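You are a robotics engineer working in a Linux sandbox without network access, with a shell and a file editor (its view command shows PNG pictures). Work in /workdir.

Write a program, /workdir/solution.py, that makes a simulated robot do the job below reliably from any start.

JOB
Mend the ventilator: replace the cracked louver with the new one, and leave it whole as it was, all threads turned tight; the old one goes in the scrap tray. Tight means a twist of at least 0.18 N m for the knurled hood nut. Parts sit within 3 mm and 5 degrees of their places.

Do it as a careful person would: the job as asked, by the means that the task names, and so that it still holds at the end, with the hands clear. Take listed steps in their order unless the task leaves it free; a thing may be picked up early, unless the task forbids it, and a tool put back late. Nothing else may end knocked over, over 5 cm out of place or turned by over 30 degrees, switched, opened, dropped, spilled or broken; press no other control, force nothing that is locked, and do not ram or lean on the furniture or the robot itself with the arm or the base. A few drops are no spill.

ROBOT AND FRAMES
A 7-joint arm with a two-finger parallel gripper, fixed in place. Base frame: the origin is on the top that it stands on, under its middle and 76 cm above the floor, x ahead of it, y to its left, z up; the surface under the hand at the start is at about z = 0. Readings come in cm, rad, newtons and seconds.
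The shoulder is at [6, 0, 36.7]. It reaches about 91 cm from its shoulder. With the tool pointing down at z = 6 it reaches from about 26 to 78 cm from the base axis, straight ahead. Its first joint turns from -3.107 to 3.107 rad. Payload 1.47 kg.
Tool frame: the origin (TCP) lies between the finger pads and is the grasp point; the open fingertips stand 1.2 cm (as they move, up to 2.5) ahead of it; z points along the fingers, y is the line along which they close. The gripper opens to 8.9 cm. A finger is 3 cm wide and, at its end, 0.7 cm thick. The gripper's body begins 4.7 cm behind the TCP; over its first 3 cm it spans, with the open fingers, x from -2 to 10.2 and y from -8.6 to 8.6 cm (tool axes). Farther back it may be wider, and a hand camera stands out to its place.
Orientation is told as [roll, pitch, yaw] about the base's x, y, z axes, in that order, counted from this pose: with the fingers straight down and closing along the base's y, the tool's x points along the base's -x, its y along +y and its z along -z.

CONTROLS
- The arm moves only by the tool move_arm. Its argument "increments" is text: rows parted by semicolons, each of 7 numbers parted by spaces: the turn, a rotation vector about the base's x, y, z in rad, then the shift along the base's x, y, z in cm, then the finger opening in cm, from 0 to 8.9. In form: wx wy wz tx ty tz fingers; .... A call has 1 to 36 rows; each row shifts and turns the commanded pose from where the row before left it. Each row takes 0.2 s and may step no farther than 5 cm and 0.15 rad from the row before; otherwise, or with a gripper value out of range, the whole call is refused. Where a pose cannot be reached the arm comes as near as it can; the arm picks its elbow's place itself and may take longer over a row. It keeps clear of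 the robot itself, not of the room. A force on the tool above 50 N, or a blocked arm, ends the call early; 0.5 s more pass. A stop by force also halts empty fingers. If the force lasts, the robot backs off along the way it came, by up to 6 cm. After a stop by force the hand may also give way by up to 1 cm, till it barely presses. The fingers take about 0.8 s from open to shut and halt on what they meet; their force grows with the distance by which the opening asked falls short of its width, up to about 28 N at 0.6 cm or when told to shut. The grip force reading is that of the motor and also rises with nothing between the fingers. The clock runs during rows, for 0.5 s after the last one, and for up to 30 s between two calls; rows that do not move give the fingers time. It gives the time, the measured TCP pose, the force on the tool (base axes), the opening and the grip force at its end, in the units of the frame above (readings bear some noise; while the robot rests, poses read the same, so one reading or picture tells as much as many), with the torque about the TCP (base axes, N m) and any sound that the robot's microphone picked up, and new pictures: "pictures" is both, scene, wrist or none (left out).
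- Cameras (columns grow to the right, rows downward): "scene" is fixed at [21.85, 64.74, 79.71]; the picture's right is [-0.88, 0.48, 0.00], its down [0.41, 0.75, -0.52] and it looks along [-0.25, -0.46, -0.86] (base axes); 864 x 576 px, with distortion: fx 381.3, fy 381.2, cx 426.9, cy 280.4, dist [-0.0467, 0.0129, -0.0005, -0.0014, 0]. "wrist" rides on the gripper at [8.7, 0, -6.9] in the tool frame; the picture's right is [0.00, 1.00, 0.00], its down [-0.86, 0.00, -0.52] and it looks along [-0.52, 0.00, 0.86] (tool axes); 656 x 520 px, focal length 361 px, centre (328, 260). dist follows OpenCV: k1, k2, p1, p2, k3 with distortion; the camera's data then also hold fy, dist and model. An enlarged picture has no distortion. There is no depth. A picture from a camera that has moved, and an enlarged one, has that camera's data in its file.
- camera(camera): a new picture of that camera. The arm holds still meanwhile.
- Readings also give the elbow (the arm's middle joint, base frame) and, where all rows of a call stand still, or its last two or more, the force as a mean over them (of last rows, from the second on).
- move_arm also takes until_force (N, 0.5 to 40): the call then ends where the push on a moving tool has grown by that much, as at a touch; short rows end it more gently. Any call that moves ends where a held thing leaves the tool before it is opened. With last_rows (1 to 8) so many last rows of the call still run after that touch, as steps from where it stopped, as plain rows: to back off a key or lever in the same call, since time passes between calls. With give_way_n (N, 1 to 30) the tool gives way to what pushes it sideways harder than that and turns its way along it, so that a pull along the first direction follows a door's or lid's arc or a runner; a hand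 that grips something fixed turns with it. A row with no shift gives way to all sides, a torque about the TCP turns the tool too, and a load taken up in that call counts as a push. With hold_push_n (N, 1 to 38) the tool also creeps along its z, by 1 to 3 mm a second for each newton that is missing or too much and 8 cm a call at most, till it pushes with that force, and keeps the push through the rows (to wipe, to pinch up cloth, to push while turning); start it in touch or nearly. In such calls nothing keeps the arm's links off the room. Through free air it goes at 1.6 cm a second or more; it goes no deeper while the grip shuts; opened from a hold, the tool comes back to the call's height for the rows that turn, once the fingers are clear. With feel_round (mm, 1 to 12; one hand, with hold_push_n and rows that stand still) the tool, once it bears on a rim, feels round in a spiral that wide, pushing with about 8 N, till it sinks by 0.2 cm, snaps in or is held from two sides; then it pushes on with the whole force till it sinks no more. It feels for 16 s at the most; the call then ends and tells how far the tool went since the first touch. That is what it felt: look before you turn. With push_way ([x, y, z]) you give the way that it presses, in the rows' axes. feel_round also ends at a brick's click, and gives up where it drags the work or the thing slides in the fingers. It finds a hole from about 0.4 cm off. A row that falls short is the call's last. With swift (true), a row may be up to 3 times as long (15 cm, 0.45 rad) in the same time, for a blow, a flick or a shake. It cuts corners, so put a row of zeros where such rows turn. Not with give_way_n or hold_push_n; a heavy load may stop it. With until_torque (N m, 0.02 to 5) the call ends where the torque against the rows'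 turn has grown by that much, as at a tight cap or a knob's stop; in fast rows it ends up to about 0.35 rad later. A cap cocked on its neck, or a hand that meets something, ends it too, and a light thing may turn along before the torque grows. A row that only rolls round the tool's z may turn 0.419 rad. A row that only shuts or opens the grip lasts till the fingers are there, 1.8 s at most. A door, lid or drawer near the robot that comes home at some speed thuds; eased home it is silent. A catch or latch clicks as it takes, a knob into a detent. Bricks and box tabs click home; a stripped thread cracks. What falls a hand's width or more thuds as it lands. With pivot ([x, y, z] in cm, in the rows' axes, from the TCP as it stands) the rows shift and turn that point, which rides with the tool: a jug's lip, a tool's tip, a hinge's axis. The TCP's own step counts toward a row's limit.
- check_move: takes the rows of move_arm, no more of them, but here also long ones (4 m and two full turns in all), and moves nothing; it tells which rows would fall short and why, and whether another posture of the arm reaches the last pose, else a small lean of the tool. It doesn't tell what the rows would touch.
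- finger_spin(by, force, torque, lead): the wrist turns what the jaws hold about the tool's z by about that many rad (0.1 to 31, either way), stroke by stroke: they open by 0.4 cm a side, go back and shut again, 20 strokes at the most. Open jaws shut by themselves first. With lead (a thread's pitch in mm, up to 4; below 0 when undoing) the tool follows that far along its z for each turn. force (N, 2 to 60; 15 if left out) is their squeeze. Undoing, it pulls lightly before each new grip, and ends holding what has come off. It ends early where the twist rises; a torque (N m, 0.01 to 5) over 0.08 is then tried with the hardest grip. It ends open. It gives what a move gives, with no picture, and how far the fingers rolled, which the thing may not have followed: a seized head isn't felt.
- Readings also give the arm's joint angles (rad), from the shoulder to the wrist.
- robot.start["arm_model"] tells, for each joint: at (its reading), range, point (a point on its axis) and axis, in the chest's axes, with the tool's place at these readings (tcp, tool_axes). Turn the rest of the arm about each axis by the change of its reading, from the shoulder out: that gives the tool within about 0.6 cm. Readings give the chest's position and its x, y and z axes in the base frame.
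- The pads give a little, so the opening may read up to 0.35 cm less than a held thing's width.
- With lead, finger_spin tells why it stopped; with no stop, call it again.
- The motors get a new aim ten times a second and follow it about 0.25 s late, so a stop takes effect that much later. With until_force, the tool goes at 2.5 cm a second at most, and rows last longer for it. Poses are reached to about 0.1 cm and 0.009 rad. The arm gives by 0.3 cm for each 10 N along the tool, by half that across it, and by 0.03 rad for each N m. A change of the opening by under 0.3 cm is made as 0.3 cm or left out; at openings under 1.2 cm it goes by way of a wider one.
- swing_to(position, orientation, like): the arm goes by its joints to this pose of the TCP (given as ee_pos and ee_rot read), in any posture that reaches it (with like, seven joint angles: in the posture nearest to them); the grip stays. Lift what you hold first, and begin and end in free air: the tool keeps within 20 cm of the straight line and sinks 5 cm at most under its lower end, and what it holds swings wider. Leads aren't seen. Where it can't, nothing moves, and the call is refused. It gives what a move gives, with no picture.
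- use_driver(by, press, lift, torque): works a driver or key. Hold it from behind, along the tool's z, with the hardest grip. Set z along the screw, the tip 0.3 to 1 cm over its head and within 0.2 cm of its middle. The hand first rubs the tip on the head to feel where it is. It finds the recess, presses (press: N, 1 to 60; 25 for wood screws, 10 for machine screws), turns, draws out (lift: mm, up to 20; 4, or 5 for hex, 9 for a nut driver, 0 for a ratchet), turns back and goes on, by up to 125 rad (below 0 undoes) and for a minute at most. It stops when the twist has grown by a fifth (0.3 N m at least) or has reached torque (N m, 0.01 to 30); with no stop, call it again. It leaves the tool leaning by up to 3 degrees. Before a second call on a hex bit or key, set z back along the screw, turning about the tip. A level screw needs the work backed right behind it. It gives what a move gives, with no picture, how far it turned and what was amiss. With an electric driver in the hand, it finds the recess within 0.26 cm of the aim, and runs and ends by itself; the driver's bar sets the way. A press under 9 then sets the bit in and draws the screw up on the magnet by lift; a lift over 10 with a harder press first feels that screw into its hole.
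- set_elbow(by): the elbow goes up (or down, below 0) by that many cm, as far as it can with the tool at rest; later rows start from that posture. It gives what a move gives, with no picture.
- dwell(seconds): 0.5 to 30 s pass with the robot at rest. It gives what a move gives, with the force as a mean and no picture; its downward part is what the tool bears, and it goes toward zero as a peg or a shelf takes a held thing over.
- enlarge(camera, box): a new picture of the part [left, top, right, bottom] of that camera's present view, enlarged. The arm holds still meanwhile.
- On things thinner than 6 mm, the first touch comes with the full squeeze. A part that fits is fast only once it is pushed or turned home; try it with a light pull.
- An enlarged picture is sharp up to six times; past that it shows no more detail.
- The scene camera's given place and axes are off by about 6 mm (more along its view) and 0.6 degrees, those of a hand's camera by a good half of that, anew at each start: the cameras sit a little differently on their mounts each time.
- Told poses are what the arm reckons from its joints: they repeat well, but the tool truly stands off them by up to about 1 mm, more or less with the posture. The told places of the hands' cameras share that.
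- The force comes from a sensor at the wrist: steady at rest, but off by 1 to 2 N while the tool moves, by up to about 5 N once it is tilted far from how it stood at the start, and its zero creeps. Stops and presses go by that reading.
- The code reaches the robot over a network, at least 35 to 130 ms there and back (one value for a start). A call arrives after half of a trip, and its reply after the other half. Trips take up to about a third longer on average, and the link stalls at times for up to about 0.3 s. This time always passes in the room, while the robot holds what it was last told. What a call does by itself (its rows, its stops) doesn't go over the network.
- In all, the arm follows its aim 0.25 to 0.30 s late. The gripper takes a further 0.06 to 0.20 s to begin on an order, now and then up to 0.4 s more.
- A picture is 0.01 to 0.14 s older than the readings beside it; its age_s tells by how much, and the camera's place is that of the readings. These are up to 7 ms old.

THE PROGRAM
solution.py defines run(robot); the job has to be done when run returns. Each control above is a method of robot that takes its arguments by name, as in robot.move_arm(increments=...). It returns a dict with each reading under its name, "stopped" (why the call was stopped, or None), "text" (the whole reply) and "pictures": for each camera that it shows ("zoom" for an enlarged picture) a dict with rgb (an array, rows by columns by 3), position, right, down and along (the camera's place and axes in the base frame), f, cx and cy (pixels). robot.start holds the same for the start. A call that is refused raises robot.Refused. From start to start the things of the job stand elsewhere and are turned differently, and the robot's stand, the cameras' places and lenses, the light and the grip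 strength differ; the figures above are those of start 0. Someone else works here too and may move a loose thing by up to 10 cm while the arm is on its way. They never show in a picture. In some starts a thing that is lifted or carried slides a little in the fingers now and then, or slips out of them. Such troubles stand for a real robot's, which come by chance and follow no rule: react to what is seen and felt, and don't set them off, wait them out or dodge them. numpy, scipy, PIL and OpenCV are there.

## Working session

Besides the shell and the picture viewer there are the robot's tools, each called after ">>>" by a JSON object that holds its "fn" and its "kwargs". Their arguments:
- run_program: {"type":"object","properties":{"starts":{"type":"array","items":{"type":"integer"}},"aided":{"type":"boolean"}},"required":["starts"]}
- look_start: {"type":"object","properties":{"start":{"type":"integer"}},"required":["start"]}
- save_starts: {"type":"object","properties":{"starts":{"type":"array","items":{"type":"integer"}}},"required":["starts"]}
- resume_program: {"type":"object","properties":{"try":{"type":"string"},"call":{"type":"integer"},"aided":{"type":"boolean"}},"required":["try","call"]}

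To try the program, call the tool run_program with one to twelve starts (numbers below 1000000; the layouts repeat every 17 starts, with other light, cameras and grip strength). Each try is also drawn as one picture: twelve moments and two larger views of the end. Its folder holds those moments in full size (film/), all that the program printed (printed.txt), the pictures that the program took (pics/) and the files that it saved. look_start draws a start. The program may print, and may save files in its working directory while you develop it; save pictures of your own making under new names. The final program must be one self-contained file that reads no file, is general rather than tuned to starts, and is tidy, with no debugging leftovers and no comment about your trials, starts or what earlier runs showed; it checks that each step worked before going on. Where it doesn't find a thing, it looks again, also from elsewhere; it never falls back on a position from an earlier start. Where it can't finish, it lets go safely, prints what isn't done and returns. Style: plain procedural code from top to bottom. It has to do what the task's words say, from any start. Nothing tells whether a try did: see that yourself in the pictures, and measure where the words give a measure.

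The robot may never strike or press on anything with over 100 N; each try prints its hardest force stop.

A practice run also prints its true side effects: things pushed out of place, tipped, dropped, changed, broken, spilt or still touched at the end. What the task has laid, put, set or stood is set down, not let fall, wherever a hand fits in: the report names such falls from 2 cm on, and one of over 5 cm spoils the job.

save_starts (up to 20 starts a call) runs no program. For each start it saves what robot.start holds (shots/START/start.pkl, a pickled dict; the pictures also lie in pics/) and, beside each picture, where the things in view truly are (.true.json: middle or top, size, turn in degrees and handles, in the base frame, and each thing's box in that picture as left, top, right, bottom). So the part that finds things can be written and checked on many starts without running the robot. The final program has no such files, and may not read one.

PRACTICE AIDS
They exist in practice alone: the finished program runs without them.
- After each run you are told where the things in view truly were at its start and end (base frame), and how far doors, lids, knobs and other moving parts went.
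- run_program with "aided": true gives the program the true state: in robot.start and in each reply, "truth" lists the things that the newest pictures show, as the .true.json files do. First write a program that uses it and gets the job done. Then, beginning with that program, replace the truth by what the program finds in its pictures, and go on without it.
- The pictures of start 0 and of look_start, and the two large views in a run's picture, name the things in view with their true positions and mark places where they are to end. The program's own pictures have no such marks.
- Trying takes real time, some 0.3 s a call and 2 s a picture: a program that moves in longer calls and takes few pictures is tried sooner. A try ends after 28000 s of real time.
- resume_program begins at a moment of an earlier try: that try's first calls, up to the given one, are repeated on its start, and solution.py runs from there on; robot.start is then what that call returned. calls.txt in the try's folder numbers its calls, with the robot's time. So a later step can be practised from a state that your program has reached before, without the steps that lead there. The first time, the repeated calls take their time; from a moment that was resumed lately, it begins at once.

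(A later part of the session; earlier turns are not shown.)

```bash
cd /workdir; cat src/c_find.py src/d_room.py
```

```text
# ---------------------------------------------------------------- finding things

CELL = 0.5
FLOOR = np.stack(np.meshgrid(np.arange(-70, 88, CELL), np.arange(-82, 82, CELL), [0.0],
                             indexing='ij'), -1)[:, :, 0]
VOXEL = 1.5
ROOM = np.stack(np.meshgrid(np.arange(-75, 96, VOXEL), np.arange(-90, 90, VOXEL),
                            np.arange(2.5, 28, VOXEL), indexing='ij'), -1)
TRAY = np.array([12.0, 10.0, 2.8])
TRAY_FLOOR = 0.4


def fill_hull(mask, pixels, value=1):
    hull = cv2.convexHull(np.round(np.clip(pixels, -3000, 3000) * 8).astype(np.int32))
    return cv2.fillConvexPoly(mask, hull, value, shift=3)


def past_fingers(view):
    """The part of the picture that the hand leaves open."""
    if 'open' not in view:
        view['open'] = np.ones(view['rgb'].shape[:2], np.float32)
        tip, half = tip_reach(view['opening']), view['opening'] / 2
        for side in (-1, 1) if view['wrist'] else ():
            corners = [(x, side * (half + y), z) for x in (-1.8, 1.8) for y, z in
                       ((-0.2, tip + 0.2), (1, tip + 0.2), (-0.2, tip - 3.5), (-2, -5), (4.5, -3))]
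            fill_hull(view['open'], project(view, view['tcp'] + np.array(corners) @ view['tool'].T), 0)
        if view['held']:
            fill_hull(view['open'], project(view, surface(view['held'])), 0)
            view['open'] = cv2.erode(view['open'], np.ones((9, 9), np.uint8))
    return view['open']


def ring_mean(view, colour, z, inner, outer):
    """For each cell of the table, the share of a colour in a ring round it at height z."""
    pixels = project(view, FLOOR + UP * z)
    shown = sample(past_fingers(view), pixels) * ((FLOOR - eye(view)[0]) @ eye(view)[1][:, 2] > 5)
    line = np.arange(-int(outer / CELL), int(outer / CELL) + 1) * CELL
    distance = np.hypot(line[:, None], line)
    ring = ((distance >= inner) & (distance <= outer)).astype(np.float32)
    cover = cv2.filter2D(shown.astype(np.float32), -1, ring / ring.sum())
    share = cv2.filter2D((sample(view['colours'][colour], pixels) * shown).astype(np.float32),
                         -1, ring / ring.sum())
    return np.where(cover > 0.45, share / np.maximum(cover, 0.45), np.nan)


def rings_for(name, level):
    """Weighted rings (weight, colour, height, inner and outer radius) that mark a thing."""
    if name == 'ventilator':
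        return [(0.5, 'black', 1, 0, 6.5), (-0.5, 'black', 0.5, 8, 9.5), (0.9, 'white', 15.8, 0, 4.2),
                (-0.9, 'white', 15.3, 5, 6.5), (0.3, 'black', 20.3, 0, 1.4)]
    if name == 'pole':
        return [(1.2, 'black', 1, 0, 6.5), (-1, 'black', 0.5, 8, 9.5), (-0.6, 'black', 12.4, 2, 5.5)]
    if name == 'tray':
        return [(1, 'red', 1.4, 0, 5), (-1, 'red', 1.4, 9, 11)]
    colour, r = PARTS[name]['colour'], radius(name)
    z = level + (0.8 if name == 'hood' else 0.7 * height(name))
    return [(1, colour, z, 0, 0.85 * r), (-1, colour, z, 1.3 * r, 1.3 * r + 1.5),
            (0.15, 'table', z, 1.3 * r, 1.3 * r + 1.5)]


def candidates(views, name, near=None, within=0.0, level=0.0, count=4):
    """The likeliest places of a thing, best first, as (score, place)."""
    scores = np.array([sum(w * ring_mean(v, *ring) for w, *ring in rings_for(name, level)) for v in views])
    shown = ~np.isnan(scores)
    scores = np.where(shown, np.maximum(scores, 0), 0)
    score = 0.5 * scores.max(0) + 0.5 * scores.sum(0) / (shown.sum(0) + 0.3)
    reach = np.linalg.norm((FLOOR - SHOULDER)[..., :2], axis=-1)
    score[(reach < 15) | (reach > 80)] = 0
    if near is not None:
        score[np.linalg.norm((FLOOR - near)[..., :2], axis=-1) > within] = 0
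    found = []
    while len(found) < count and score.max() > 0.25:
        place = FLOOR.reshape(-1, 3)[score.argmax()]
        found.append((float(score.max()), place))
        score[np.linalg.norm(FLOOR - place, axis=-1) < 4] = 0
    return found


def tray_corners(centre, yaw):
    corners = np.array([(x, y, z) for x in (-0.5, 0.5) for y in (-0.5, 0.5) for z in (0, 1)]) * TRAY
    return centre + corners @ turn_by(UP * yaw).T


def fit_tray(view, guess):
    """Centre and yaw of the tray near the guess, and how well its box covers the red."""
    line = np.arange(-13, 13, 0.2)
    patch = at(guess, 1.4) + np.stack(np.meshgrid(line, line, [0.0]), -1)[:, :, 0]
    pixels = project(view, patch)
    shown = sample(past_fingers(view), pixels) > 0.5
    labels, count = ndimage.label((sample(view['colours']['red'], pixels) > 0.5) & shown)
    if not count:
        return guess, 0.0, 0.0
    red = labels == np.bincount(labels[labels > 0]).argmax()
    red = fill_hull(np.zeros(red.shape, np.uint8), np.argwhere(red)[:, ::-1]) > 0
    position = eye(view)[0]

    def overlap(x):
        ray = tray_corners(at(x, 0), x[2] / 7) - position
        spots = position + ray * (1.4 - position[2]) / ray[:, 2:]
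        box = fill_hull(np.zeros(red.shape, np.uint8), (spots - patch[0, 0])[:, :2] / 0.2) > 0
        return (box & red & shown).sum() / ((box | red) & shown).sum()

    best = max((np.array([*patch[red].mean(0)[:2], 7 * a]) for a in np.arange(0, np.pi, 0.08)), key=overlap)
    for size in (1, 1, 0.5, 0.5, 0.25, 0.25, 0.1, 0.1):
        best = max([best] + [best + size * d for d in np.vstack([np.eye(3), -np.eye(3)])], key=overlap)
    return at(best, 0), best[2] / 7, overlap(best) * min(1, red.sum() * 0.04 / (0.7 * TRAY[0] * TRAY[1]))
# ---------------------------------------------------------------- free room

def carve(view):
    """Marks as free all the room through which this picture shows the bare table."""
    table = cv2.morphologyEx((view['colours']['table'] > 0.5).astype(np.uint8), cv2.MORPH_OPEN,
                             np.ones((5, 5), np.uint8))
    labels, count = ndimage.label(table * past_fingers(view))
    if not count:
        return
    areas = np.bincount(labels.ravel())
    areas[0] = 0
    table = cv2.erode((areas > 0.15 * areas.max())[labels].astype(np.float32), np.ones((5, 5), np.uint8))
    position, axes = eye(view)
    S['free'] |= (sample(table, project(view, ROOM)) > 0.9) & ((ROOM - position) @ axes[:, 2] > 5)
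    steep = np.linalg.norm((FLOOR - position)[..., :2], axis=-1) < 1.5 * position[2]
    S['bare'] |= (sample(table, project(view, FLOOR)) > 0.9) & steep & ((FLOOR - position) @ axes[:, 2] > 5)
    S['clutter'] = None


def account_for(place, size):
    """Takes the room round a thing of the job out of the clutter, since its shape is known."""
    S['free'][np.linalg.norm((ROOM[:, :, 0] - place)[..., :2], axis=-1) < size] = True
    S['clutter'] = None


def look_up(grid, values, points):
    """The values of a grid at the points."""
    first, last = grid.reshape(-1, 3)[[0, -1], :values.ndim]
    index = (points[..., :values.ndim] - first) / (last - first) * (np.array(values.shape) - 1)
    return ndimage.map_coordinates(values, np.moveaxis(index, -1, 0), order=1, mode='nearest')


def from_clutter(points):
    """Distance from what may stand on the table beside the things of the job."""
    if S['clutter'] is None:
        layer = look_up(FLOOR, ndimage.minimum_filter(S['bare'], 3).astype(float), ROOM[:, :, 0]) < 0.5
        taken = np.zeros(S['free'].shape, bool)
        for k in range(taken.shape[2]):
            layer = taken[:, :, k] = (ndimage.binary_dilation(layer) if k % 2 else layer) & ~S['free'][:, :, k]
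        S['clutter'] = ndimage.distance_transform_edt(~taken) * VOXEL - VOXEL / 2
    above = np.maximum(points[..., 2] - ROOM[0, 0, -1, 2], 0)
    return np.hypot(np.maximum(look_up(ROOM, S['clutter'], points), 0), above)


def surface(solid):
    """Points all over a solid."""
    shape = np.array(PARTS[solid[0]]['shape'], float)
    rings = np.concatenate([np.linspace(a, b, int(2 + np.linalg.norm(b - a) / 0.8))
                            for a, b in zip(shape, shape[1:])])
    points = [r * heading(a) + z * UP for r, z in rings for a in np.linspace(0, 2 * np.pi, int(4 + 8 * r))]
    return solid[1] + np.array(points) @ frame(solid[2]).T


def scenery(skip=None):
    """The solids of the job as last seen, but for the named part."""
    solids = stack(S['pole'], S['on']) + list(S['loose'].values())
    return [s for s in solids if s[0] != skip]


def obstacles(solids):
    """The solids and the tray's rim as a tree of points."""
    points = [surface(s) for s in solids] + [np.full((1, 3), 1e3)]
    if S['tray']:
        rim = tray_corners(*S['tray'])[[1, 3, 7, 5, 1]]
        points += [np.linspace(a, b, 20) - UP * z for a, b in zip(rim, rim[1:]) for z in (0, 1)]
    return cKDTree(np.concatenate(points))


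def wrist_point(position, axes):
    """Where the forearm ends."""
    back = position - 24.7 * axes[:, 2]
    return back + 7.6 * unit(SHOULDER - back - axes[:, 2] * ((SHOULDER - back) @ axes[:, 2]))


def stretch(position, axes):
    """By how much a pose lies beyond the arm's reach."""
    return np.linalg.norm(wrist_point(position, axes) - SHOULDER) - 64.0


def hand_balls(position, axes, opening):
    """Centres and radii of balls that fill the fingers, the hand, its camera and the forearm."""
    tip, half = tip_reach(opening), opening / 2
    balls = [(0, 0, -7.5, 2.8), (0, 0, -12.5, 5.5), (0, 0, -17.5, 5), (0, 0, -23, 5),
             (4.5, 0, -7.5, 2.4), (8.2, 0, -7.4, 2.4)]
    for side in (-1, 1):
        balls += [(x, side * (half + 0.35), tip - 0.45, 0.5) for x in (-1.1, 0, 1.1)]
        balls += [(x, side * (half + 0.6), tip - 2.2, 0.8) for x in (-0.8, 0.8)]
        balls += [(0, side * (half + 1.3), tip - 4.8, 1.7), (0, side * (half + 2), -6, 2.2)]
    balls = np.array(balls)
    wrist = wrist_point(position, axes)
    span = np.linalg.norm(SHOULDER - wrist)
    along = unit(SHOULDER - wrist)
    bend = np.arccos(np.clip((35.1 ** 2 + span ** 2 - 29.8 ** 2) / (2 * 35.1 * span), -1, 1))
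    forearm = along * np.cos(bend) + unit(UP - along * along[2]) * np.sin(bend)
    arm = wrist + np.arange(0, 35, 5)[:, None] * forearm
    return np.vstack([position + balls[:, :3] @ axes.T, arm]), np.append(balls[:, 3], [6.0] * len(arm))


def gaps(poses, opening, tree):
    """The least room that the hand has in these poses: to the things of the job, and to the clutter."""
    centres, radii = map(np.concatenate, zip(*[hand_balls(*pose, opening) for pose in poses]))
    return (tree.query(centres)[0] - radii).min(), (from_clutter(centres) - radii).min()


def way_in(position, axes):
    """Poses that the hand passes on its way down to a pose."""
    back = position - 5 * axes[:, 2]
    return [(position - d * axes[:, 2], axes) for d in (0, 2.5)] + [(back + UP * z, axes) for z in (0, 4, 8, 13)]


def roomiest(options, opening, solids):
    """Of the options (penalty, position, axes), those that the hand fits into, best first."""
    tree = obstacles(solids)
    rated = []
    for penalty, position, axes in options:
        twist = twist_of(position, axes)
        if abs(twist) < 2.45 and stretch(position, axes) < 0:
            known, unknown = gaps(way_in(position, axes), opening, tree)
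            merit = 2 * min(known, 2) + min(unknown, 2) + 0.3 * min(unknown, 6) - penalty
            if known > 0.15:
                rated.append((merit - 0.1 * abs(twist - twist_of(*S['aim'])) - 0.15 * abs(twist), position, axes))
    return sorted(rated, key=lambda option: -option[0])


def parking_places(name):
    """Bare places near the pole for a part to wait at, as (penalty, place), best first."""
    places = FLOOR[::4, ::4].reshape(-1, 3)
    bare = (ndimage.distance_transform_edt(S['bare']) * CELL)[::4, ::4].ravel() - radius(name)
    reach = np.linalg.norm((places - SHOULDER)[:, :2], axis=1)
    from_pole = np.linalg.norm(places - S['pole'], axis=1)
    from_others = obstacles(scenery(name)).query(places)[0] - radius(name)
    penalty = 0.5 * np.maximum(7 - bare, 0) + 3 * np.maximum(2 - bare, 0) + np.maximum(8 - from_others, 0) \
        + 0.15 * np.abs(from_pole - 19) + 0.3 * np.maximum(np.abs(reach - 47) - 12, 0) \
        + 0.3 * np.maximum(13 - from_clutter(places + UP * 12), 0)
    found = []
    while len(found) < 8:
        found.append((penalty.min(), places[penalty.argmin()]))
        penalty[np.linalg.norm(places - found[-1][1], axis=1) < 5] = np.inf
    return found
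```

```bash
cd /workdir; cat src/e_move.py src/f_sight.py
```

```text
# ---------------------------------------------------------------- moving

class Trouble(Exception):
    """A step did not work; it may be tried again."""


class Hopeless(Exception):
    """The job cannot be finished."""


def note(reading):
    """Keeps a reading.  S['aim'] tracks the commanded pose, which a stop sets to the measured one."""
    S['reading'] = reading
    S['tcp'] = np.array(reading['ee_pos'], float)
    S['tool'] = Rotation.from_euler('xyz', reading['ee_rot']).as_matrix() @ DOWN
    if reading.get('stopped') or 'aim' not in S:
        S['aim'] = S['tcp'], S['tool']


def trim():
    """In free air, takes up a part of the difference between the tracked and the measured pose."""
    position, axes = S['aim']
    S['aim'] = position + 0.4 * (S['tcp'] - position), turn_by(0.4 * turn_between(axes, S['tool'])) @ axes


def holding(name):
    return abs(S['reading']['opening'] - PARTS[name]['width']) < 0.5


def follow(poses, opening=None, **options):
    """Moves through the poses (position, axes), one to a row; False if it was stopped."""
    S['opening'] = S['opening'] if opening is None else opening
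    for first in range(0, len(poses), 36):
        rows = []
        for position, axes in poses[first:first + 36]:
            row = [*turn_between(S['aim'][1], axes), *(position - S['aim'][0]), S['opening']]
            rows.append(' '.join('%.5f' % x for x in row))
            S['aim'] = position, axes
        try:
            note(S['robot'].move_arm(increments=';'.join(rows), **options))
        except S['robot'].Refused as refusal:
            S['aim'] = S['tcp'], S['tool']
            raise Trouble('a move was refused: %s' % refusal)
        stopped = S['reading']['stopped'] or ''
        if S['held'] and (not holding(S['held']) or 'left the tool' in stopped):
            raise Trouble('the %s left the fingers' % S['held'])
        if stopped:
            return False
    return True


def path(start, end, step=3.0):
    """Poses from start to end, round the shoulder, with the last joint kept within its range."""
    (p, a), (q, b) = start, end
    swing = wrap(bearing(q) - bearing(p))
    spin = swing - (twist_of(q, b) - twist_of(p, a))
    slant = upright(yaw_of(a)).T @ a
    tip = turn_between(slant, upright(yaw_of(b)).T @ b)
    near, far = apart(p, SHOULDER), apart(q, SHOULDER)
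    length = np.linalg.norm([swing * max(near, far), far - near, q[2] - p[2]])
    count = int(np.ceil(max(length / step, np.hypot(spin, np.linalg.norm(tip)) / 0.13, 1)))
    return [(at(SHOULDER + (near + t * (far - near)) * heading(bearing(p) + t * swing), p[2] + t * (q[2] - p[2])),
             upright(yaw_of(a) + t * spin) @ turn_by(t * tip) @ slant) for t in np.arange(1, count + 1) / count]


def move(position, axes=None, step=3.0, **options):
    return follow(path(S['aim'], (position, S['aim'][1] if axes is None else axes), step), **options)


def rest(rows=1, **options):
    return follow([S['aim']] * rows, **options)


def within_reach(position, axes):
    while stretch(position, axes) > 0.1 and apart(position, SHOULDER) > 40:
        position = position - 0.2 * heading(bearing(position))
    return position, axes


def travel(position, axes, opening=None):
    """Goes up as far as needed, across and down to a pose in free air."""
    if abs(wrap(S['reading']['joint angles'][6] - twist_of(*S['aim']))) > 0.25 and lean(-S['tool'][:, 2]) < 0.2:
        note(S['robot'].set_elbow(by=30))
    start = S['aim']
    tree = obstacles(scenery())
    for level in (0, 14, 27, 35):
        level = max(level, start[0][2], position[2])
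        rise, drop = (at(start[0], level), start[1]), (at(position, level), axes)
        across = path(rise, drop, 2.0)
        room = min(gaps(across, S['opening'], tree))
        if S['held']:
            middles = np.array([p + a @ S['in hand'][0] for p, a in across]) + UP * height(S['held']) / 2
            room = min(room, min(tree.query(middles)[0].min(), from_clutter(middles).min())
                       - height(S['held']) / 2)
        if room > 2.5 or (apart(start[0], position) < 1.5 and len(across) < 3):
            break
    poses = path(start, rise) + path(rise, drop) + path(drop, (position, axes))
    if not follow([within_reach(*pose) for pose in poses], opening):
        raise Trouble('the arm was stopped on its way: %s' % S['reading']['stopped'])


def feel_down(position, force=3.0):
    """Goes gently down toward a position; gives how far above it a touch stopped the tool."""
    axes = S['aim'][1]
    for stage, step in ((position + 1.3 * UP, 0.45), (position, 0.15)):
        while S['tcp'][2] > stage[2] + 0.15:
            before = S['tcp'][2]
            if move(stage, axes, step, until_force=force):
                break
            if before - S['tcp'][2] < 0.15 or S['tcp'][2] < position[2] + 0.9:
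                return S['tcp'][2] - position[2]
    return 0.0


def look():
    """A picture of the hand camera, taken in free air."""
    rest(pictures='wrist')
    trim()
    return make_view(S['reading']['pictures']['wrist'], True, S['reading'])


def look_from_scene():
    return make_view(S['robot'].camera(camera='scene')['pictures']['scene'], False, S['reading'])


def raise_elbow():
    """Turns the last joint away from its stop and brings the elbow over the arm."""
    joint = S['reading']['joint angles'][6]
    position, axes = S['aim']
    follow([(position, turn_by(UP * np.sign(joint) * a) @ axes) for a in np.arange(0, abs(joint) - 1.0, 0.13)])
    note(S['robot'].set_elbow(by=30))
# ---------------------------------------------------------------- sighting the things of the job

def held_solid():
    foot, axis = S['in hand']
    return S['held'], S['tcp'] + S['tool'] @ foot, S['tool'] @ axis


def held_skew():
    """The pitch of the tool at which the held part stands upright."""
    return np.arctan2(S['in hand'][1][0], -S['in hand'][1][2])


def middle_of(solid):
    return solid[1] + solid[2] * PARTS[solid[0]]['waist']


def posed(name, middle, axis):
    return name, middle - axis * PARTS[name]['waist'], axis


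def depth(name, axis):
    """How far a part reaches down from its middle."""
    r, z = np.array(PARTS[name]['shape'], float).T
    return np.max(r * np.hypot(axis[0], axis[1]) - (z - PARTS[name]['waist']) * axis[2])


def refit(views, solid, spread, others, axes=np.eye(3)):
    """Fits a part, as (quality, solid).  The spread frees its shifts along and turns about the axes."""
    free = np.nonzero(spread)[0]

    def model(numbers, view=None):
        change = np.zeros(6)
        change[free] = numbers
        return [posed(solid[0], middle_of(solid) + axes @ change[:3], turn_by(axes @ change[3:]) @ solid[2])]

    numbers, quality = fit(views, model, 0.0 * free, np.array(spread)[free], [8, 5, 3, 2, 2], others)
    return quality, model(numbers)[0]


def best_of(fits):
    return max(fits, key=lambda found: found[0], default=(0.0, None))


def sight_held(view):
    """Measures how the held part sits between the pads."""
    name, foot, axis = held_solid()
    tool = S['tool']
    quality, solid = refit([view], (name, foot, axis), [0.5, 0, 0.5], [], tool)
    if quality < 0.7:
        starts = [(name, foot + x * tool[:, 0] - z * UP, axis) for x in (-0.5, 0, 0.5) for z in (0, 0.6, 1.2, 1.8)]
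        quality, solid = best_of([refit([view], start, [0.5, 0, 0.5], [], tool) for start in starts])
    turns = (0,) if quality > 0.7 else (-0.5, -0.25, 0, 0.25, 0.5)
    starts = [posed(name, middle_of(solid), turn_by(tool[:, 1] * a) @ solid[2]) for a in turns]
    turned = best_of([refit([view], start, [0.5, 0, 0.5, 0, 0.2], [], tool) for start in starts])
    log('held', name, quality, tool.T @ (solid[1] - S['tcp']), 'turned', turned[0], tool.T @ (turned[1][1] - S['tcp']), tool.T @ turned[1][2])
    if turned[0] > quality + 0.05:
        quality, solid = turned
    if quality < 0.4:
        raise Trouble('the %s does not show between the fingers' % name)
    S['in hand'] = tool.T @ (solid[1] - S['tcp']), tool.T @ solid[2]


def sight_pole(view):
    """Brings the pole's place up to date; gives how far off it was."""
    held = [held_solid()] if S['held'] else []
    thing = 'ventilator' if 'hood' in S['on'] else 'pole'
    for attempt in range(3):
        guess = S['pole']
        if attempt == 2:
            guess = (candidates([view], thing, guess, 14, count=1) or [(0, guess)])[0][1]
        if attempt:
            guess = guess + best_shift([view], stack(guess, S['on']), 3.0, held)[0]
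        centre, quality = fit([view], lambda n, _: stack(n, S['on']), guess[:2], [1, 1], [6, 3, 2, 2], held)
        log('pole', centre, quality)
        if quality > 0.5:
            off, S['pole'] = apart(centre, S['pole']), at(centre, 0)
            return off
    raise Trouble('the pole does not show where it should')


def height_on_rod(view, name):
    """The height of a part's foot on the rod, or None if it is not there."""
    starts = [(name, at(S['pole'], PARTS[name]['seat'] + z), UP) for z in (0, 0.6)]
    quality, solid = best_of([refit([view], start, [0, 0, 0.5], scenery(name)) for start in starts])
    log('on rod', name, quality, solid[1][2])
    return solid[1][2] if quality > 0.5 else None


def in_tray(place, margin=0.0):
    if not S['tray']:
        return False
    centre, yaw = S['tray']
    return bool(np.all(np.abs((place - centre) @ turn_by(UP * yaw))[:2] < TRAY[:2] / 2 - margin))


def standing(views, name, near, within, count=2):
    """The best fit of a part that stands upright on the table or in the tray."""
    others, fits = scenery(name), []
    for _, place in candidates(views, name, near, within, count=count):
        foot = at(place, TRAY_FLOOR * in_tray(place))
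        foot = foot + best_shift(views, [(name, foot, UP)], 1.5, others)[0]
        fits.append(refit(views, (name, foot, UP), [1, 1], others))
    return best_of(fits)


def sight_part(view, name):
    """Brings a loose part's pose up to date; gives how far off it was, or None if it is not seen."""
    last = S['loose'][name]
    level = lean(last[2]) < 0.05
    quality, solid = refit([view], last, [1, 1] if level else [1, 1, 0, 0, 0, 0.1], scenery(name))
    if quality < 0.7 and level:
        quality, solid = best_of([(quality, solid), standing([view], name, last[1], 13)])
    log('part', name, quality, solid[1], solid[2])
    if quality < 0.55:
        S['last seen'][name] = S['loose'].pop(name)[1]
        return None
    S['loose'][name] = solid
    return apart(solid[1], last[1])


def sight_tray(views, near=None):
    """Brings the tray's place up to date; False if these views do not show it well."""
    for _, place in candidates(views, 'tray', near, 16, count=2):
        centre, yaw, quality = max((fit_tray(view, place) for view in views), key=lambda found: found[2])
        log('tray', centre, yaw, quality)
        if quality > 0.88:
            S['tray'] = centre, yaw
            account_for(centre, 10.5)
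            return True
    return False


def overviews(place):
    """Views all round from high up: over the place first, then over the pole and on a ring round it."""
    ring = [S['pole'] + 22 * heading(bearing(S['pole']) + a) for a in (1.6, -1.6, 2.6, -2.6, 0.6, -0.6)]
    for centre in [place] + [p for p in [S['pole']] + ring if apart(p, place) > 6]:
        position = at(SHOULDER + np.clip(apart(centre, SHOULDER), 32, 62) * heading(bearing(centre)), 38)
        views = []
        for twist in np.array([2.1, 0, -2.1]) * (1 if twist_of(*S['aim']) > 0 else -1):
            travel(position, twisted(position, twist))
            views.append(look())
            carve(views[-1])
        yield views


def find_tray(place):
    if not any(sight_tray(views) for views in overviews(place)):
        raise Hopeless('the scrap tray is not to be seen')


def tumbled(views, name, place, level):
    """The best fit of a part that may lie in any way near a place."""
    others = scenery(name)
    ways = [UP, -UP] + [heading(a) for a in np.arange(12) * np.pi / 6]
    starts = []
    for _, spot in candidates(views, name, place, 5, level, 1):
        for axis in ways:
            solid = posed(name, at(spot, level + depth(name, axis)), axis)
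            shift, score = best_shift(views, [solid], 1.8, others)
            starts.append((score, (name, solid[1] + shift, axis)))
    starts = starts[:2] + sorted(starts[2:], key=lambda start: -start[0])[:4]
    fits = [refit(views, solid, [1, 1, 0.5, 0.2, 0.2], others, frame(solid[2])) for _, solid in starts]
    fits = [refit(views, solid, [1, 1, 0.5, 0.2, 0.2], others, frame(solid[2])) for _, solid in fits]
    log('tumbled', name, [(round(q, 2), *middle_of(s).round(1), *s[2].round(2)) for q, s in fits])
    return best_of([(quality + 0.05 * (solid[2][2] > 0.8), solid) for quality, solid in fits])


def examine(name, place, level):
    """Looks closely from two sides at what lies at a place, and keeps it if it is the part."""
    options = [(0.2 * z, *within_reach(at(place, level + z), twisted(place, twist)))
               for z in (11, 17, 24, 32) for twist in np.arange(-2.4, 2.5, 0.4)]
    poses = [pose for _, *pose in roomiest(options, 8.9, scenery(name))]
    poses = poses[:1] + [p for p in poses if abs(wrap(yaw_of(p[1]) - yaw_of(poses[0][1]))) > 1.1][:1]
    views = []
    for pose in poses:
        travel(*pose, 8.9)
        views.append(look())
    quality, solid = tumbled(views, name, place, level) if views else (0.0, None)
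    if quality > 0.55:
        S['loose'][name] = (name, solid[1], UP) if lean(solid[2]) < 0.07 else solid
        account_for(solid[1], radius(name) + 3)
    return quality > 0.55


def find(name):
    """Searches for a part whose place is not known: on the rod, on the plate, on the table."""
    last = S['last seen'].get(name, S['pole'])
    tried = [solid[1] for solid in S['loose'].values()]
    for views in overviews(last):
        if apart(views[0]['tcp'], S['pole']) < 15:
            sight_pole(views[-1])
            if sum(height_on_rod(view, name) is not None for view in views) >= 2:
                S['on'].append(name)
                return
        spots = [(score, place, 0.0) for score, place in candidates(views, name, last, 45, count=6)]
        spots += [(score - 0.1, place, PLATE) for score, place in candidates(views, name, S['pole'], 6, PLATE, 1)]
        spots = sorted(spots, key=lambda spot: 0.01 * apart(spot[1], last) - spot[0])
        log('spots', [(round(s, 2), *p[:2], l) for s, p, l in spots])
        for _, place, level in [s for s in spots if all(apart(s[1], p) > 2 for p in tried)][:2]:
            if examine(name, place, level):
                return
            tried.append(place)
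    raise Hopeless('the %s is not to be seen' % name)


def spot_ventilator(views):
    """The ventilator's rough place, from these views or from a sweep over the table."""
    first, level = bearing(S['tcp']), max(S['tcp'][2], 44)
    for turn in (0, 0.6, -0.6, 1.2, -1.2, None):
        for score, place in candidates(views, 'ventilator', count=1):
            if score > 0.85:
                return place
        if turn is not None:
            position = at(SHOULDER + 42 * heading(np.clip(first + turn, -2.2, 2.2)), level)
            views = []
            for twist in (2.1, 0, -2.1):
                move(position, twisted(position, twist))
                views.append(look())
    raise Hopeless('the ventilator is not to be seen')


def survey():
    """Finds the ventilator, the tray and the new louver, maps the free room, and measures how the
    hand camera sits on its mount."""
    start = S['robot'].start
    views = [make_view(start['pictures'][camera], camera == 'wrist', start) for camera in ('scene', 'wrist')]
    for view in views:
        carve(view)
    raise_elbow()
    spread = [2, 2, 0.3, 0.3, 0.3, 0.006, 0.006, 0.006]
    for _ in range(3):
        centre, views = spot_ventilator(views[-2:]), []
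        for k, twist in enumerate(np.linspace(SWING, -SWING, 4) * (1 if twist_of(*S['aim']) > 0 else -1)):
            position = at(centre, 46) + twisted(centre, twist)[:, 1] * 6 * (-1) ** k
            move(*within_reach(position, twisted(position, twist)))
            views.append(look())
        S['mount'] = np.zeros(6)
        centre = spot_ventilator(views)
        centre = centre + best_shift(views, stack(centre, ASSEMBLY), 2.5)[0]
        numbers, quality = fit(views, lambda n, _: stack(n, ASSEMBLY), [*centre[:2], *S['mount']], spread,
                               [10, 6, 3, 2, 2], calibrate=True)
        if quality > 0.7:
            break
    else:
        raise Hopeless('the ventilator does not look as it should')
    S['pole'] = at(numbers, 0)
    for twist in np.array([1.57, -1.57]) * (1 if twist_of(*S['aim']) > 0 else -1):
        move(at(S['pole'], 26), twisted(S['pole'], twist))
        views.append(look())
    kept = S['mount']
    numbers, quality = fit(views, lambda n, _: stack(n, ASSEMBLY), [*numbers[:2], *kept], spread, [5, 3, 2, 2],
                           calibrate=True)
    log('mount', numbers, quality)
    if quality < 0.7:
        S['mount'] = kept
    sight_pole(views[-1])
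    for view in views:
        carve(view)
    account_for(S['pole'], 10)
    if not sight_tray(views[:4]):
        find_tray(S['pole'])
    quality, solid = standing(views[:4], 'new louver', S['pole'], 45, 4)
    log('new louver', quality, solid)
    if quality > 0.55:
        S['loose']['new louver'] = solid
        account_for(solid[1], 6)
    else:
        find('new louver')
```

```bash
cd /workdir; cat src/g_job.py; cat dev/log.py dev/util.py dev/at.py dev/build.py
```

```text
# ---------------------------------------------------------------- taking and putting

def spread_for(name):
    return PARTS[name]['width'] + 2.6


def choose(options, opening, name):
    """The roomiest of the poses (penalty, position, axes) that the arm can take."""
    for _, position, axes in roomiest(options, opening, scenery(name))[:12]:
        if lean(-axes[:, 2]) < 0.2 or in_reach(position, axes):
            return position, axes
    raise Trouble('there is no room for the hand at the %s' % name)


def in_reach(position, axes):
    poses = [S['aim']] + path(S['aim'], (at(position, 30), axes), 12) + [(position, axes)]
    poses = poses[::len(poses) // 30 + 1] + poses[-1:]
    rows = [' '.join('%.5f' % x for x in (*turn_between(a, b), *(q - p), S['opening']))
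            for (p, a), (q, b) in zip(poses, poses[1:])]
    return 'would fall short' not in S['robot'].check_move(increments=';'.join(rows))


def shut_on(solid):
    """Shuts the fingers on a part and notes how it sits in them."""
    name, foot, axis = solid
    rest(4, opening=0.0)
    if not holding(name):
        rest(3)
    if not holding(name):
        rest(3, opening=spread_for(name))
        raise Trouble('the fingers missed the %s' % name)
    S['held'] = name
    S['in hand'] = (S['tool'].T @ (foot - S['tcp'])) * [1, 0, 1], unit((S['tool'].T @ axis) * [1, 0, 1])


def let_go(opening):
    S['held'] = None
    rest(3, opening=opening)


def grip_place(solid, axes):
    """Where the TCP goes to grip a part with the tool in these axes."""
    name, _, axis = solid
    back = PARTS[name]['grip'] - PARTS[name]['waist']
    position = middle_of(solid) - axes[:, 2] * back
    ground = middle_of(solid)[2] - depth(name, axis)
    tips = position[2] + axes[2, 2] * tip_reach(PARTS[name]['width']) - 1.5 * abs(axes[2, 0])
    return position + UP * max(ground + 0.3 - tips, 0)


def grips(solid):
    """The ways to grip a loose part, as (penalty, position, axes).  One that has tumbled is gripped
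    so that it can be set down more upright."""
    name, foot, axis = solid
    if abs(axis[2]) > 0.99:
        yaws = np.pi + bearing(foot) - np.arange(-2.4, 2.5, 0.2)
    else:
        yaws = np.arctan2(axis[1], axis[0]) + np.array([0, np.pi])
    options = []
    for yaw in yaws:
        for pitch in np.arange(PITCHES[0], PITCHES[1] + 0.01, 0.15):
            axes = upright(yaw) @ turn_by([0, pitch, 0])
            skew = np.arctan2(axis @ axes[:, 0], -axis @ axes[:, 2])
            left = abs(skew - np.clip(skew, *PITCHES))
            penalty = 12 * left + 4 * abs(skew) * (lean(axis) < 0.8) + 2 * abs(pitch) + 2 * (abs(skew) > 0.2)
            options.append((penalty, grip_place(solid, axes), axes))
    best = min(option[0] for option in options)
    return [option for option in options if option[0] < best + 7]


def pick_up(name):
    """Grips a loose part and lifts it a little."""
    position, axes = choose(grips(S['loose'][name]), spread_for(name), name)
    travel(position - 5 * axes[:, 2], axes, spread_for(name))
    off = sight_part(look(), name)
    if off is None or off > 1.0:
        raise Trouble('the %s is not where it was' % name)
    position = grip_place(S['loose'][name], axes)
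    move(position - 4 * axes[:, 2], axes)
    if not move(position, axes, 0.5, until_force=5) and np.linalg.norm(S['tcp'] - position) > 0.4:
        raise Trouble('the fingers met something on their way to the %s' % name)
    shut_on(S['loose'][name])
    del S['loose'][name]
    move(position - 2.5 * axes[:, 2] + 2.5 * UP, axes, 1.5)


def poses_on_rod(name, offset, pitch=0.0):
    """Poses that put the given point of the tool at a part's seat, at any twist."""
    seat = at(S['pole'], PARTS[name]['seat'])
    return [(0.0, seat - axes @ offset, axes) for axes in (twisted(seat, t, pitch) for t in np.arange(-2.4, 2.5, 0.2))]


def take_off(name):
    """Lifts the top part off the rod."""
    if name == 'nut':
        unscrew()
    else:
        grip = PARTS[name]['grip']
        _, axes = choose(poses_on_rod(name, grip * UP), spread_for(name), name)
        travel(at(S['pole'], 24.5), axes, spread_for(name))
        if sight_pole(look()) > 1.0:
            raise Trouble('the pole is not where it was')
        position = at(S['pole'], PARTS[name]['seat'] + grip)
        move(at(position, 23.5), axes)
        if not move(position, axes, 0.5, until_force=5) and S['tcp'][2] > position[2] + 0.4:
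            raise Trouble('the fingers met something on their way to the %s' % name)
        shut_on((name, at(position, PARTS[name]['seat']), UP))
    S['on'].remove(name)
    position, axes = S['aim']
    clear = at(position, ROD_TOP + 0.8 + PARTS[name]['grip'])
    if not any(move(clear, axes, 0.5, until_force=7) for _ in range(3)):
        S['on'].append(name)
        raise Trouble('the %s sticks on the rod' % name)
    move(clear + 2.7 * UP, axes, 1.5)


def take(name):
    """Takes a part from wherever it is, so that it is held about square."""
    for _ in range(5):
        if not S['held']:
            if name not in S['on'] and name not in S['loose']:
                find(name)
            (take_off if name in S['on'] else pick_up)(name)
        sight_held(look())
        if abs(held_skew()) < (0.06 if name == 'nut' else 0.2):
            return
        park(name)
    raise Trouble('the %s cannot be gripped square' % name)


def standing_poses(place, yaws):
    """Poses that set the held part down at a place, as upright as can be."""
    name, (foot, axis) = S['held'], S['in hand']
    middle = middle_of((name, foot, axis))
    options = []
    for extra in (0, 0.15, -0.15, 0.3):
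        for yaw in yaws:
            axes = upright(yaw) @ turn_by([0, np.clip(held_skew() + extra, *PITCHES), 0])
            position = place + UP * depth(name, axes @ axis) - axes @ middle
            options.append((20 * abs(extra), position, axes))
    return options


def set_down(position, axes, opening):
    """Lowers the held part till it stands, lets go of it and looks where it stays."""
    name = S['held']
    move(position + 4 * UP, axes)
    above = feel_down(position - 0.8 * UP) - 0.8
    log('set down', name, above)
    if above > 2.2:
        raise Trouble('the %s met something on its way down' % name)
    _, foot, axis = held_solid()
    let_go(opening)
    level = foot[2] + PARTS[name]['waist'] * axis[2] - depth(name, axis) - max(above, 0)
    S['last seen'][name] = foot
    move(S['aim'][0] - 5 * axes[:, 2], axes, 1.5)
    if lean(axis) < 0.5:
        S['loose'][name] = name, at(middle_of((name, foot, axis)), TRAY_FLOOR * in_tray(foot)), UP
        if sight_part(look(), name) is not None:
            return
    if not examine(name, foot, 0.0):
        raise Trouble('the %s is not where it was set down' % name)


def park(name):
    """Sets the held part down on a bare piece of the table."""
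    options = []
    for penalty, place in parking_places(name):
        yaws = np.pi + bearing(place) - np.arange(-2.4, 2.5, 0.4)
        options += [(penalty + extra, *pose) for extra, *pose in standing_poses(place, yaws) if extra == 0]
    position, axes = choose(options, spread_for(name), name)
    travel(position + 6 * UP, axes)
    set_down(position, axes, spread_for(name))


def scrap(name):
    """Sets the held part down in the middle of the tray."""
    opening = PARTS[name]['width'] + 1.2
    for level in (24, 8, 8, 8):
        centre, yaw = S['tray']
        yaws = [yaw + side * np.pi / 2 + a for side in (-1, 1) for a in np.arange(-0.9, 1.0, 0.15)]
        position, axes = choose(standing_poses(at(centre, TRAY_FLOOR), yaws), opening, name)
        travel(position + level * UP, axes)
        if not sight_tray([look()], centre):
            find_tray(centre)
        elif level == 8 and apart(S['tray'][0], centre) < 1.0:
            break
    else:
        raise Trouble('the tray does not stay in its place')
    set_down(position + S['tray'][0] - centre, axes, opening)
    if not in_tray(middle_of(S['loose'][name]), 2.5):
        raise Trouble('the %s is not in the tray' % name)


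def put_on(name):
    """Threads the held part on the rod and lowers it to its seat; the nut is screwed tight."""
    seat = NUT_LOOSE if name == 'nut' else PARTS[name]['seat']
    options = poses_on_rod(name, S['in hand'][0], held_skew())
    _, axes = choose(options[:2] if name == 'nut' else options, spread_for(name), name)

    def over_rod(z):
        return at(S['pole'], z) - axes @ S['in hand'][0]

    travel(over_rod(ROD_TOP + 3.5), axes)
    for miss in (0, 0.15, -0.15, 0.3, -0.3):
        view = look()
        sight_held(view)
        if sight_pole(view) > 1.0 or abs(held_skew()) > (0.06 if name == 'nut' else 0.2):
            raise Trouble('the %s or the pole has shifted' % name)
        axes = upright(yaw_of(axes)) @ turn_by([0, held_skew(), 0])
        move(over_rod(ROD_TOP + 2.5) + miss * axes[:, 0], axes)
        above = feel_down(over_rod(seat - 0.6) + miss * axes[:, 0], 4.0) - 0.6
        log('put on', name, above)
        if above < (0.3 if name == 'nut' else 0.6):
            break
        move(at(S['aim'][0], over_rod(ROD_TOP + 3.5)[2]), axes, 1.0)
    else:
        raise Trouble('the %s does not go on the rod' % name)
    if name == 'nut':
        screw_on()
    else:
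        S['on'].append(name)
        let_go(spread_for(name))
    move(at(S['aim'][0], 25.5), step=1.5)
    view = look()
    level = height_on_rod(view, name)
    if level is None:
        S['on'].remove(name)
        S['last seen'][name] = S['pole']
    if level is None or abs(level - PARTS[name]['seat']) > 0.3:
        raise Trouble('the %s is not on its seat' % name)


# ---------------------------------------------------------------- the nut

def stroke(level, start, end, lead=0.0, step=0.4, **options):
    """Turns the hand about the pole's axis from one twist to another; it sinks by lead for each rad."""
    twists = np.linspace(start, end, int(np.ceil(abs(end - start) / step)) + 1)
    poses = [(at(S['pole'], level - lead * (t - start)), twisted(S['pole'], t)) for t in twists]
    return follow(path(S['aim'], poses[0]) + poses[1:], **options)


def open_and_return(level, twist):
    let_go(5.0)
    stroke(level, twist_of(*S['aim']), twist)
    trim()


def sight_nut():
    """Brings the pole's place up to date; gives the height of the nut's foot."""
    view = look()
    if sight_pole(view) > 1.0:
        raise Trouble('the pole is not where it was')
    level = height_on_rod(view, 'nut')
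    if level is None:
        S['on'].remove('nut')
        S['last seen']['nut'] = S['pole']
        raise Trouble('the nut is not on the rod')
    return level


def grip_nut(foot, twist):
    position, axes = at(S['pole'], foot + PARTS['nut']['grip']), twisted(S['pole'], twist)
    if S['tcp'][2] < position[2] + 1:
        move(position, axes)
    elif not move(position, axes, 0.5, until_force=5):
        raise Trouble('the fingers met something on their way to the nut')
    shut_on(('nut', at(position, foot), UP))
    return position[2]


def nut_is_free():
    """Tries the held nut with a light pull."""
    position, axes = S['aim']
    return move(position + 0.45 * UP, axes, 0.075, until_force=3)


def unscrew():
    """Turns the nut off its thread, stroke by stroke, and ends holding it."""
    travel(at(S['pole'], 25.5), twisted(S['pole'], SWING), 5.0)
    for count in range(18):
        if count % 3 == 0:
            foot = sight_nut()
        level = grip_nut(foot, SWING)
        if count == 0:
            stroke(level, SWING, SWING - 0.4, LEAD, 0.1)
        if not stroke(level, twist_of(*S['aim']), -SWING, LEAD):
            raise Trouble('the nut does not turn')
        foot += 2 * SWING * LEAD
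        if foot > NUT_LOOSE - 0.15 and nut_is_free():
            return
        open_and_return(level + 2 * SWING * LEAD, SWING)
    raise Trouble('the nut does not come off')


def twist_felt():
    return S['reading']['wrist_torque'][2]


def turn_tight(level, zero):
    """Turns the nut on in small steps from where it met resistance; True once it is tight."""
    twists = []
    twist = twist_of(*S['aim'])
    while twist < SWING + 0.3 and len(twists) < 14:
        stroke(level, twist, twist + 0.05)
        twist += 0.05
        twists.append(twist_felt() - zero)
        log('tight', twists[-1])
        if twists[-1] >= TIGHT or sum(t > 0.24 for t in twists) >= 6:
            return True
        if len(twists) > 4 and max(twists) < 0.08:
            break
    return False


def screw_on():
    """Turns the held nut from the start of its thread down till it is tight, and lets go of it."""
    foot, level = NUT_LOOSE, S['tcp'][2] - 0.03
    S['pole'] = at(S['aim'][0], 0)
    stroke(level, twist_of(*S['aim']), SWING, LEAD, until_torque=0.12)
    if nut_is_free():
        raise Trouble('the nut has not caught its thread')
    S['on'].append('nut')
    for count in range(20):
        open_and_return(level, -SWING)
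        foot = sight_nut() if count % 3 == 0 else foot - 2 * SWING * LEAD
        zero = twist_felt()
        level = grip_nut(max(foot, PARTS['nut']['seat']), -SWING)
        step = 0.4 if foot > PARTS['nut']['seat'] + 0.2 else 0.15
        if not stroke(level, -SWING, SWING, LEAD, step, until_torque=0.12) and turn_tight(S['tcp'][2], zero):
            return let_go(6.0)
        level = S['aim'][0][2]
    raise Trouble('the nut does not get tight')


# ---------------------------------------------------------------- the job

def recover():
    """After a step that failed: gives up a part that is gone or fast, and backs off."""
    name = S['held']
    gone = name and not holding(name)
    if gone:
        S['last seen'][name] = at(S['tcp'], 0)
        S['loose'].pop(name, None)
        S['on'] = [n for n in S['on'] if n != name]
    if gone or name in S['on']:
        let_go(spread_for(name))
    position, axes = S['aim']
    clear = ROD_TOP + 7 if apart(position, S['pole']) < 4 else min(position[2] + 4, 38)
    move(position - axes[:, 2] * max(clear - position[2], 0), axes, 1.0)


def bring(name, put):
    """Takes a part and puts it where it belongs, trying again where a step fails."""
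    for attempt in range(10):
        try:
            if attempt:
                recover()
            take(name)
            return put(name)
        except Trouble as trouble:
            print('Trying again:', trouble)
            log('TROUBLE', trouble, S['tcp'], S['reading']['opening'], S['reading']['stopped'])
    raise Hopeless('the %s could not be brought to its place' % name)


def withdraw():
    """Sets down what is held and takes the hand up and clear."""
    try:
        if S['held']:
            recover()
        if S['held']:
            park(S['held'])
        position, axes = S['aim']
        move(*within_reach(at(position, max(position[2], 36)), axes))
    except Trouble as trouble:
        print('The hand could not be taken clear:', trouble)


def run(robot):
    S.clear()
    S.update({'robot': robot, 'opening': 8.9, 'held': None, 'mount': np.zeros(6), 'pole': np.zeros(3),
              'on': list(ASSEMBLY), 'loose': {}, 'last seen': {}, 'tray': None, 'clutter': None,
              'free': np.zeros(ROOM.shape[:3], bool), 'bare': np.zeros(FLOOR.shape[:2], bool)})
    note(robot.start)
    steps = [('nut', park, 'take the nut off'), ('hood', park, 'take the hood off'),
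             ('cracked louver', scrap, 'put the cracked louver in the scrap tray'),
             ('new louver', put_on, 'put the new louver on'), ('hood', put_on, 'put the hood on'),
             ('nut', put_on, 'screw the nut on tight')]
    try:
        survey()
        while steps:
            bring(*steps[0][:2])
            steps.pop(0)
        print('The ventilator is mended.')
    except (Trouble, Hopeless) as reason:
        print('Stopped: %s. Not done: %s.' % (reason, '; '.join(step[2] for step in steps)))
    withdraw()
def log(*items):
    def text(x):
        if isinstance(x, (float, np.floating)): return '%.2f' % x
        if isinstance(x, (np.ndarray, list, tuple)): return '[' + ' '.join(map(text, x)) + ']'
        return str(x)
    with open('log.txt', 'a') as f:
        f.write('%.0f ' % S['reading']['clock'] + ' '.join(map(text, items)) + '\n')


_look = look


def look():
    import json
    view = _look()
    r = S['reading']
    with open('looks.txt', 'a') as f:
        f.write(json.dumps(dict(t=r['clock'], ee_pos=r['ee_pos'], ee_rot=r['ee_rot'], opening=r['opening'], mount=list(S['mount']), held=S['held'],
                                hand=[list(x) for x in S['in hand']] if S['held'] else None, pole=list(S['pole']), on=S['on'],
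                                tray=[list(S['tray'][0]), S['tray'][1]] if S['tray'] else None,
                                loose={k: [list(s[1]), list(s[2])] for k, s in S['loose'].items()})) + '\n')
    return view
import json, cv2, numpy as np, glob, os
def load(path):
    j = json.load(open(path.replace('.png', '.json')))
    c = {k: (np.array(v, float) if isinstance(v, list) else v) for k, v in j.items()}
    c['rgb'] = cv2.imread(path)[..., ::-1].copy()
    return c
def truth(s, name):
    for c in ['scene', 'wrist']:
        for t in json.load(open(f'/workdir/shots/{s % 17}/pics/000_{c}.true.json'))['things']:
            if t['name'] == name: return t
from scipy.spatial.transform import Rotation
def lib(*parts):
    g = {}
    for p in sorted(glob.glob('/workdir/src/*.py')):
        if not parts or os.path.basename(p)[0] in parts: exec(compile(open(p).read(), p, 'exec'), g)
    g['S']['mount'] = np.zeros(6)
    g['log'] = lambda *a: None
    return g
RC = np.array([[0, 1, 0], [-0.8556, 0, -0.5177], [-0.5177, 0, 0.8556]]).T
def view(g, path, opening=8.88, wrist=None):
    c = load(path)
    wrist = ('dist' not in c and c['rgb'].shape[1] == 656) if wrist is None else wrist
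    A = np.column_stack([c['right'], c['down'], c['along']]); R = A @ RC.T
    rd = dict(ee_pos=c['position'] - R @ [8.66, 0, -6.9], ee_rot=Rotation.from_matrix(R @ np.diag([-1., 1, -1])).as_euler('xyz'), opening=opening)
    return g['make_view'](c, wrist, rd)
def draw(g, v, solids, others=(), scale=2, crop=True):
    im = cv2.resize(v['rgb'][..., ::-1].astype(np.uint8), None, fx=scale, fy=scale, interpolation=cv2.INTER_CUBIC); allp = []
    for k, s in enumerate(solids):
        p, n, o = g['edges_of'](v, s, solids[:k] + solids[k + 1:] + list(others))
        px = g['project'](v, s[1] + p @ g['frame'](s[2]).T); allp += list(px)
        for q, f in zip(px, o): cv2.circle(im, tuple(np.round((q + .5) * scale - .5).astype(int)), 1, (0, 255, 0) if f else (0, 0, 255), -1)
    if crop and allp:
        a = np.array(allp) * scale; lo = np.maximum(a.min(0) - 25, 0).astype(int); hi = (a.max(0) + 25).astype(int)
        im = im[lo[1]:hi[1], lo[0]:hi[0]]
    return im
def sheet(ims, path, cols=4, w=480, h=480):
    out = []
    for i in ims:
        s = min(w / i.shape[1], h / i.shape[0]); i = cv2.resize(i, None, fx=s, fy=s, interpolation=cv2.INTER_AREA if s < 1 else cv2.INTER_LINEAR)
        c = np.zeros((h, w, 3), np.uint8); c[:min(h, i.shape[0]), :min(w, i.shape[1])] = i[:h, :w]; out.append(c)
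    while len(out) % cols: out.append(out[0] * 0)
    cv2.imwrite(path, np.vstack([np.hstack(out[i:i + cols]) for i in range(0, len(out), cols)]))
def looks(run):
    L = [json.loads(l) for l in open(f'/workdir/runs/{run}/looks.txt')]
    fs = [f for f in sorted(glob.glob(f'/workdir/runs/{run}/pics/*_wrist.png'), key=lambda f: int(os.path.basename(f).split('_')[0])) if not f.endswith('000_wrist.png')]
    for l, f in zip(L, fs[-len(L):]): l['file'] = f
    return L
def look_at(run, t):
    return min(looks(run), key=lambda l: abs(l['t'] - t))
def pic_at(run, t):
    return look_at(run, t)['file']
def restore(g, l):
    S = g['S']; A = np.array
    S.update(mount=A(l['mount']), held=l['held'], pole=A(l['pole']), on=list(l['on']), tray=(A(l['tray'][0]), l['tray'][1]) if l['tray'] else None,
             loose={k: (k, A(s[0]), A(s[1])) for k, s in l['loose'].items()}, reading=dict(l, clock=l['t']), tcp=A(l['ee_pos']),
             tool=Rotation.from_euler('xyz', l['ee_rot']).as_matrix() @ g['DOWN'])
    S.setdefault('last seen', {})
    S.setdefault('free', np.zeros(g['ROOM'].shape[:3], bool))
    if l['held']: S['in hand'] = tuple(map(A, l['hand']))
    return g['make_view'](load(l['file']), True, l)
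"""at.py run cols width [crop l,t,r,b|full] gamma times..."""
import sys; sys.path.insert(0,'/workdir/dev')
from util import *
run,cols,w,crop,gam=sys.argv[1],int(sys.argv[2]),int(sys.argv[3]),sys.argv[4],float(sys.argv[5]); ims=[]
for t in sys.argv[6:]:
    r=run
    if ':' in t: r,t=t.split(':')
    f=pic_at(r,float(t)); i=cv2.imread(f)
    if crop!='full':
        l,tp,rr,b=map(int,crop.split(',')); i=i[tp:b,l:rr]
    i=((i/255.)**gam*255).astype(np.uint8); i=cv2.resize(i,(w,int(w*i.shape[0]/i.shape[1])),interpolation=cv2.INTER_CUBIC)
    cv2.putText(i,t+' '+os.path.basename(f)[:3],(4,16),0,.55,(0,255,255),1); ims.append(i)
sheet(ims,'/tmp/m.png',cols,w,ims[0].shape[0])
"""build.py [extra files]: src/*.py (+ extras) -> solution.py"""
import sys,glob
parts=sorted(glob.glob('/workdir/src/*.py'))+sys.argv[1:]
open('/workdir/solution.py','w').write('\n\n\n'.join(open(p).read().strip('\n') for p in parts)+'\n')
```

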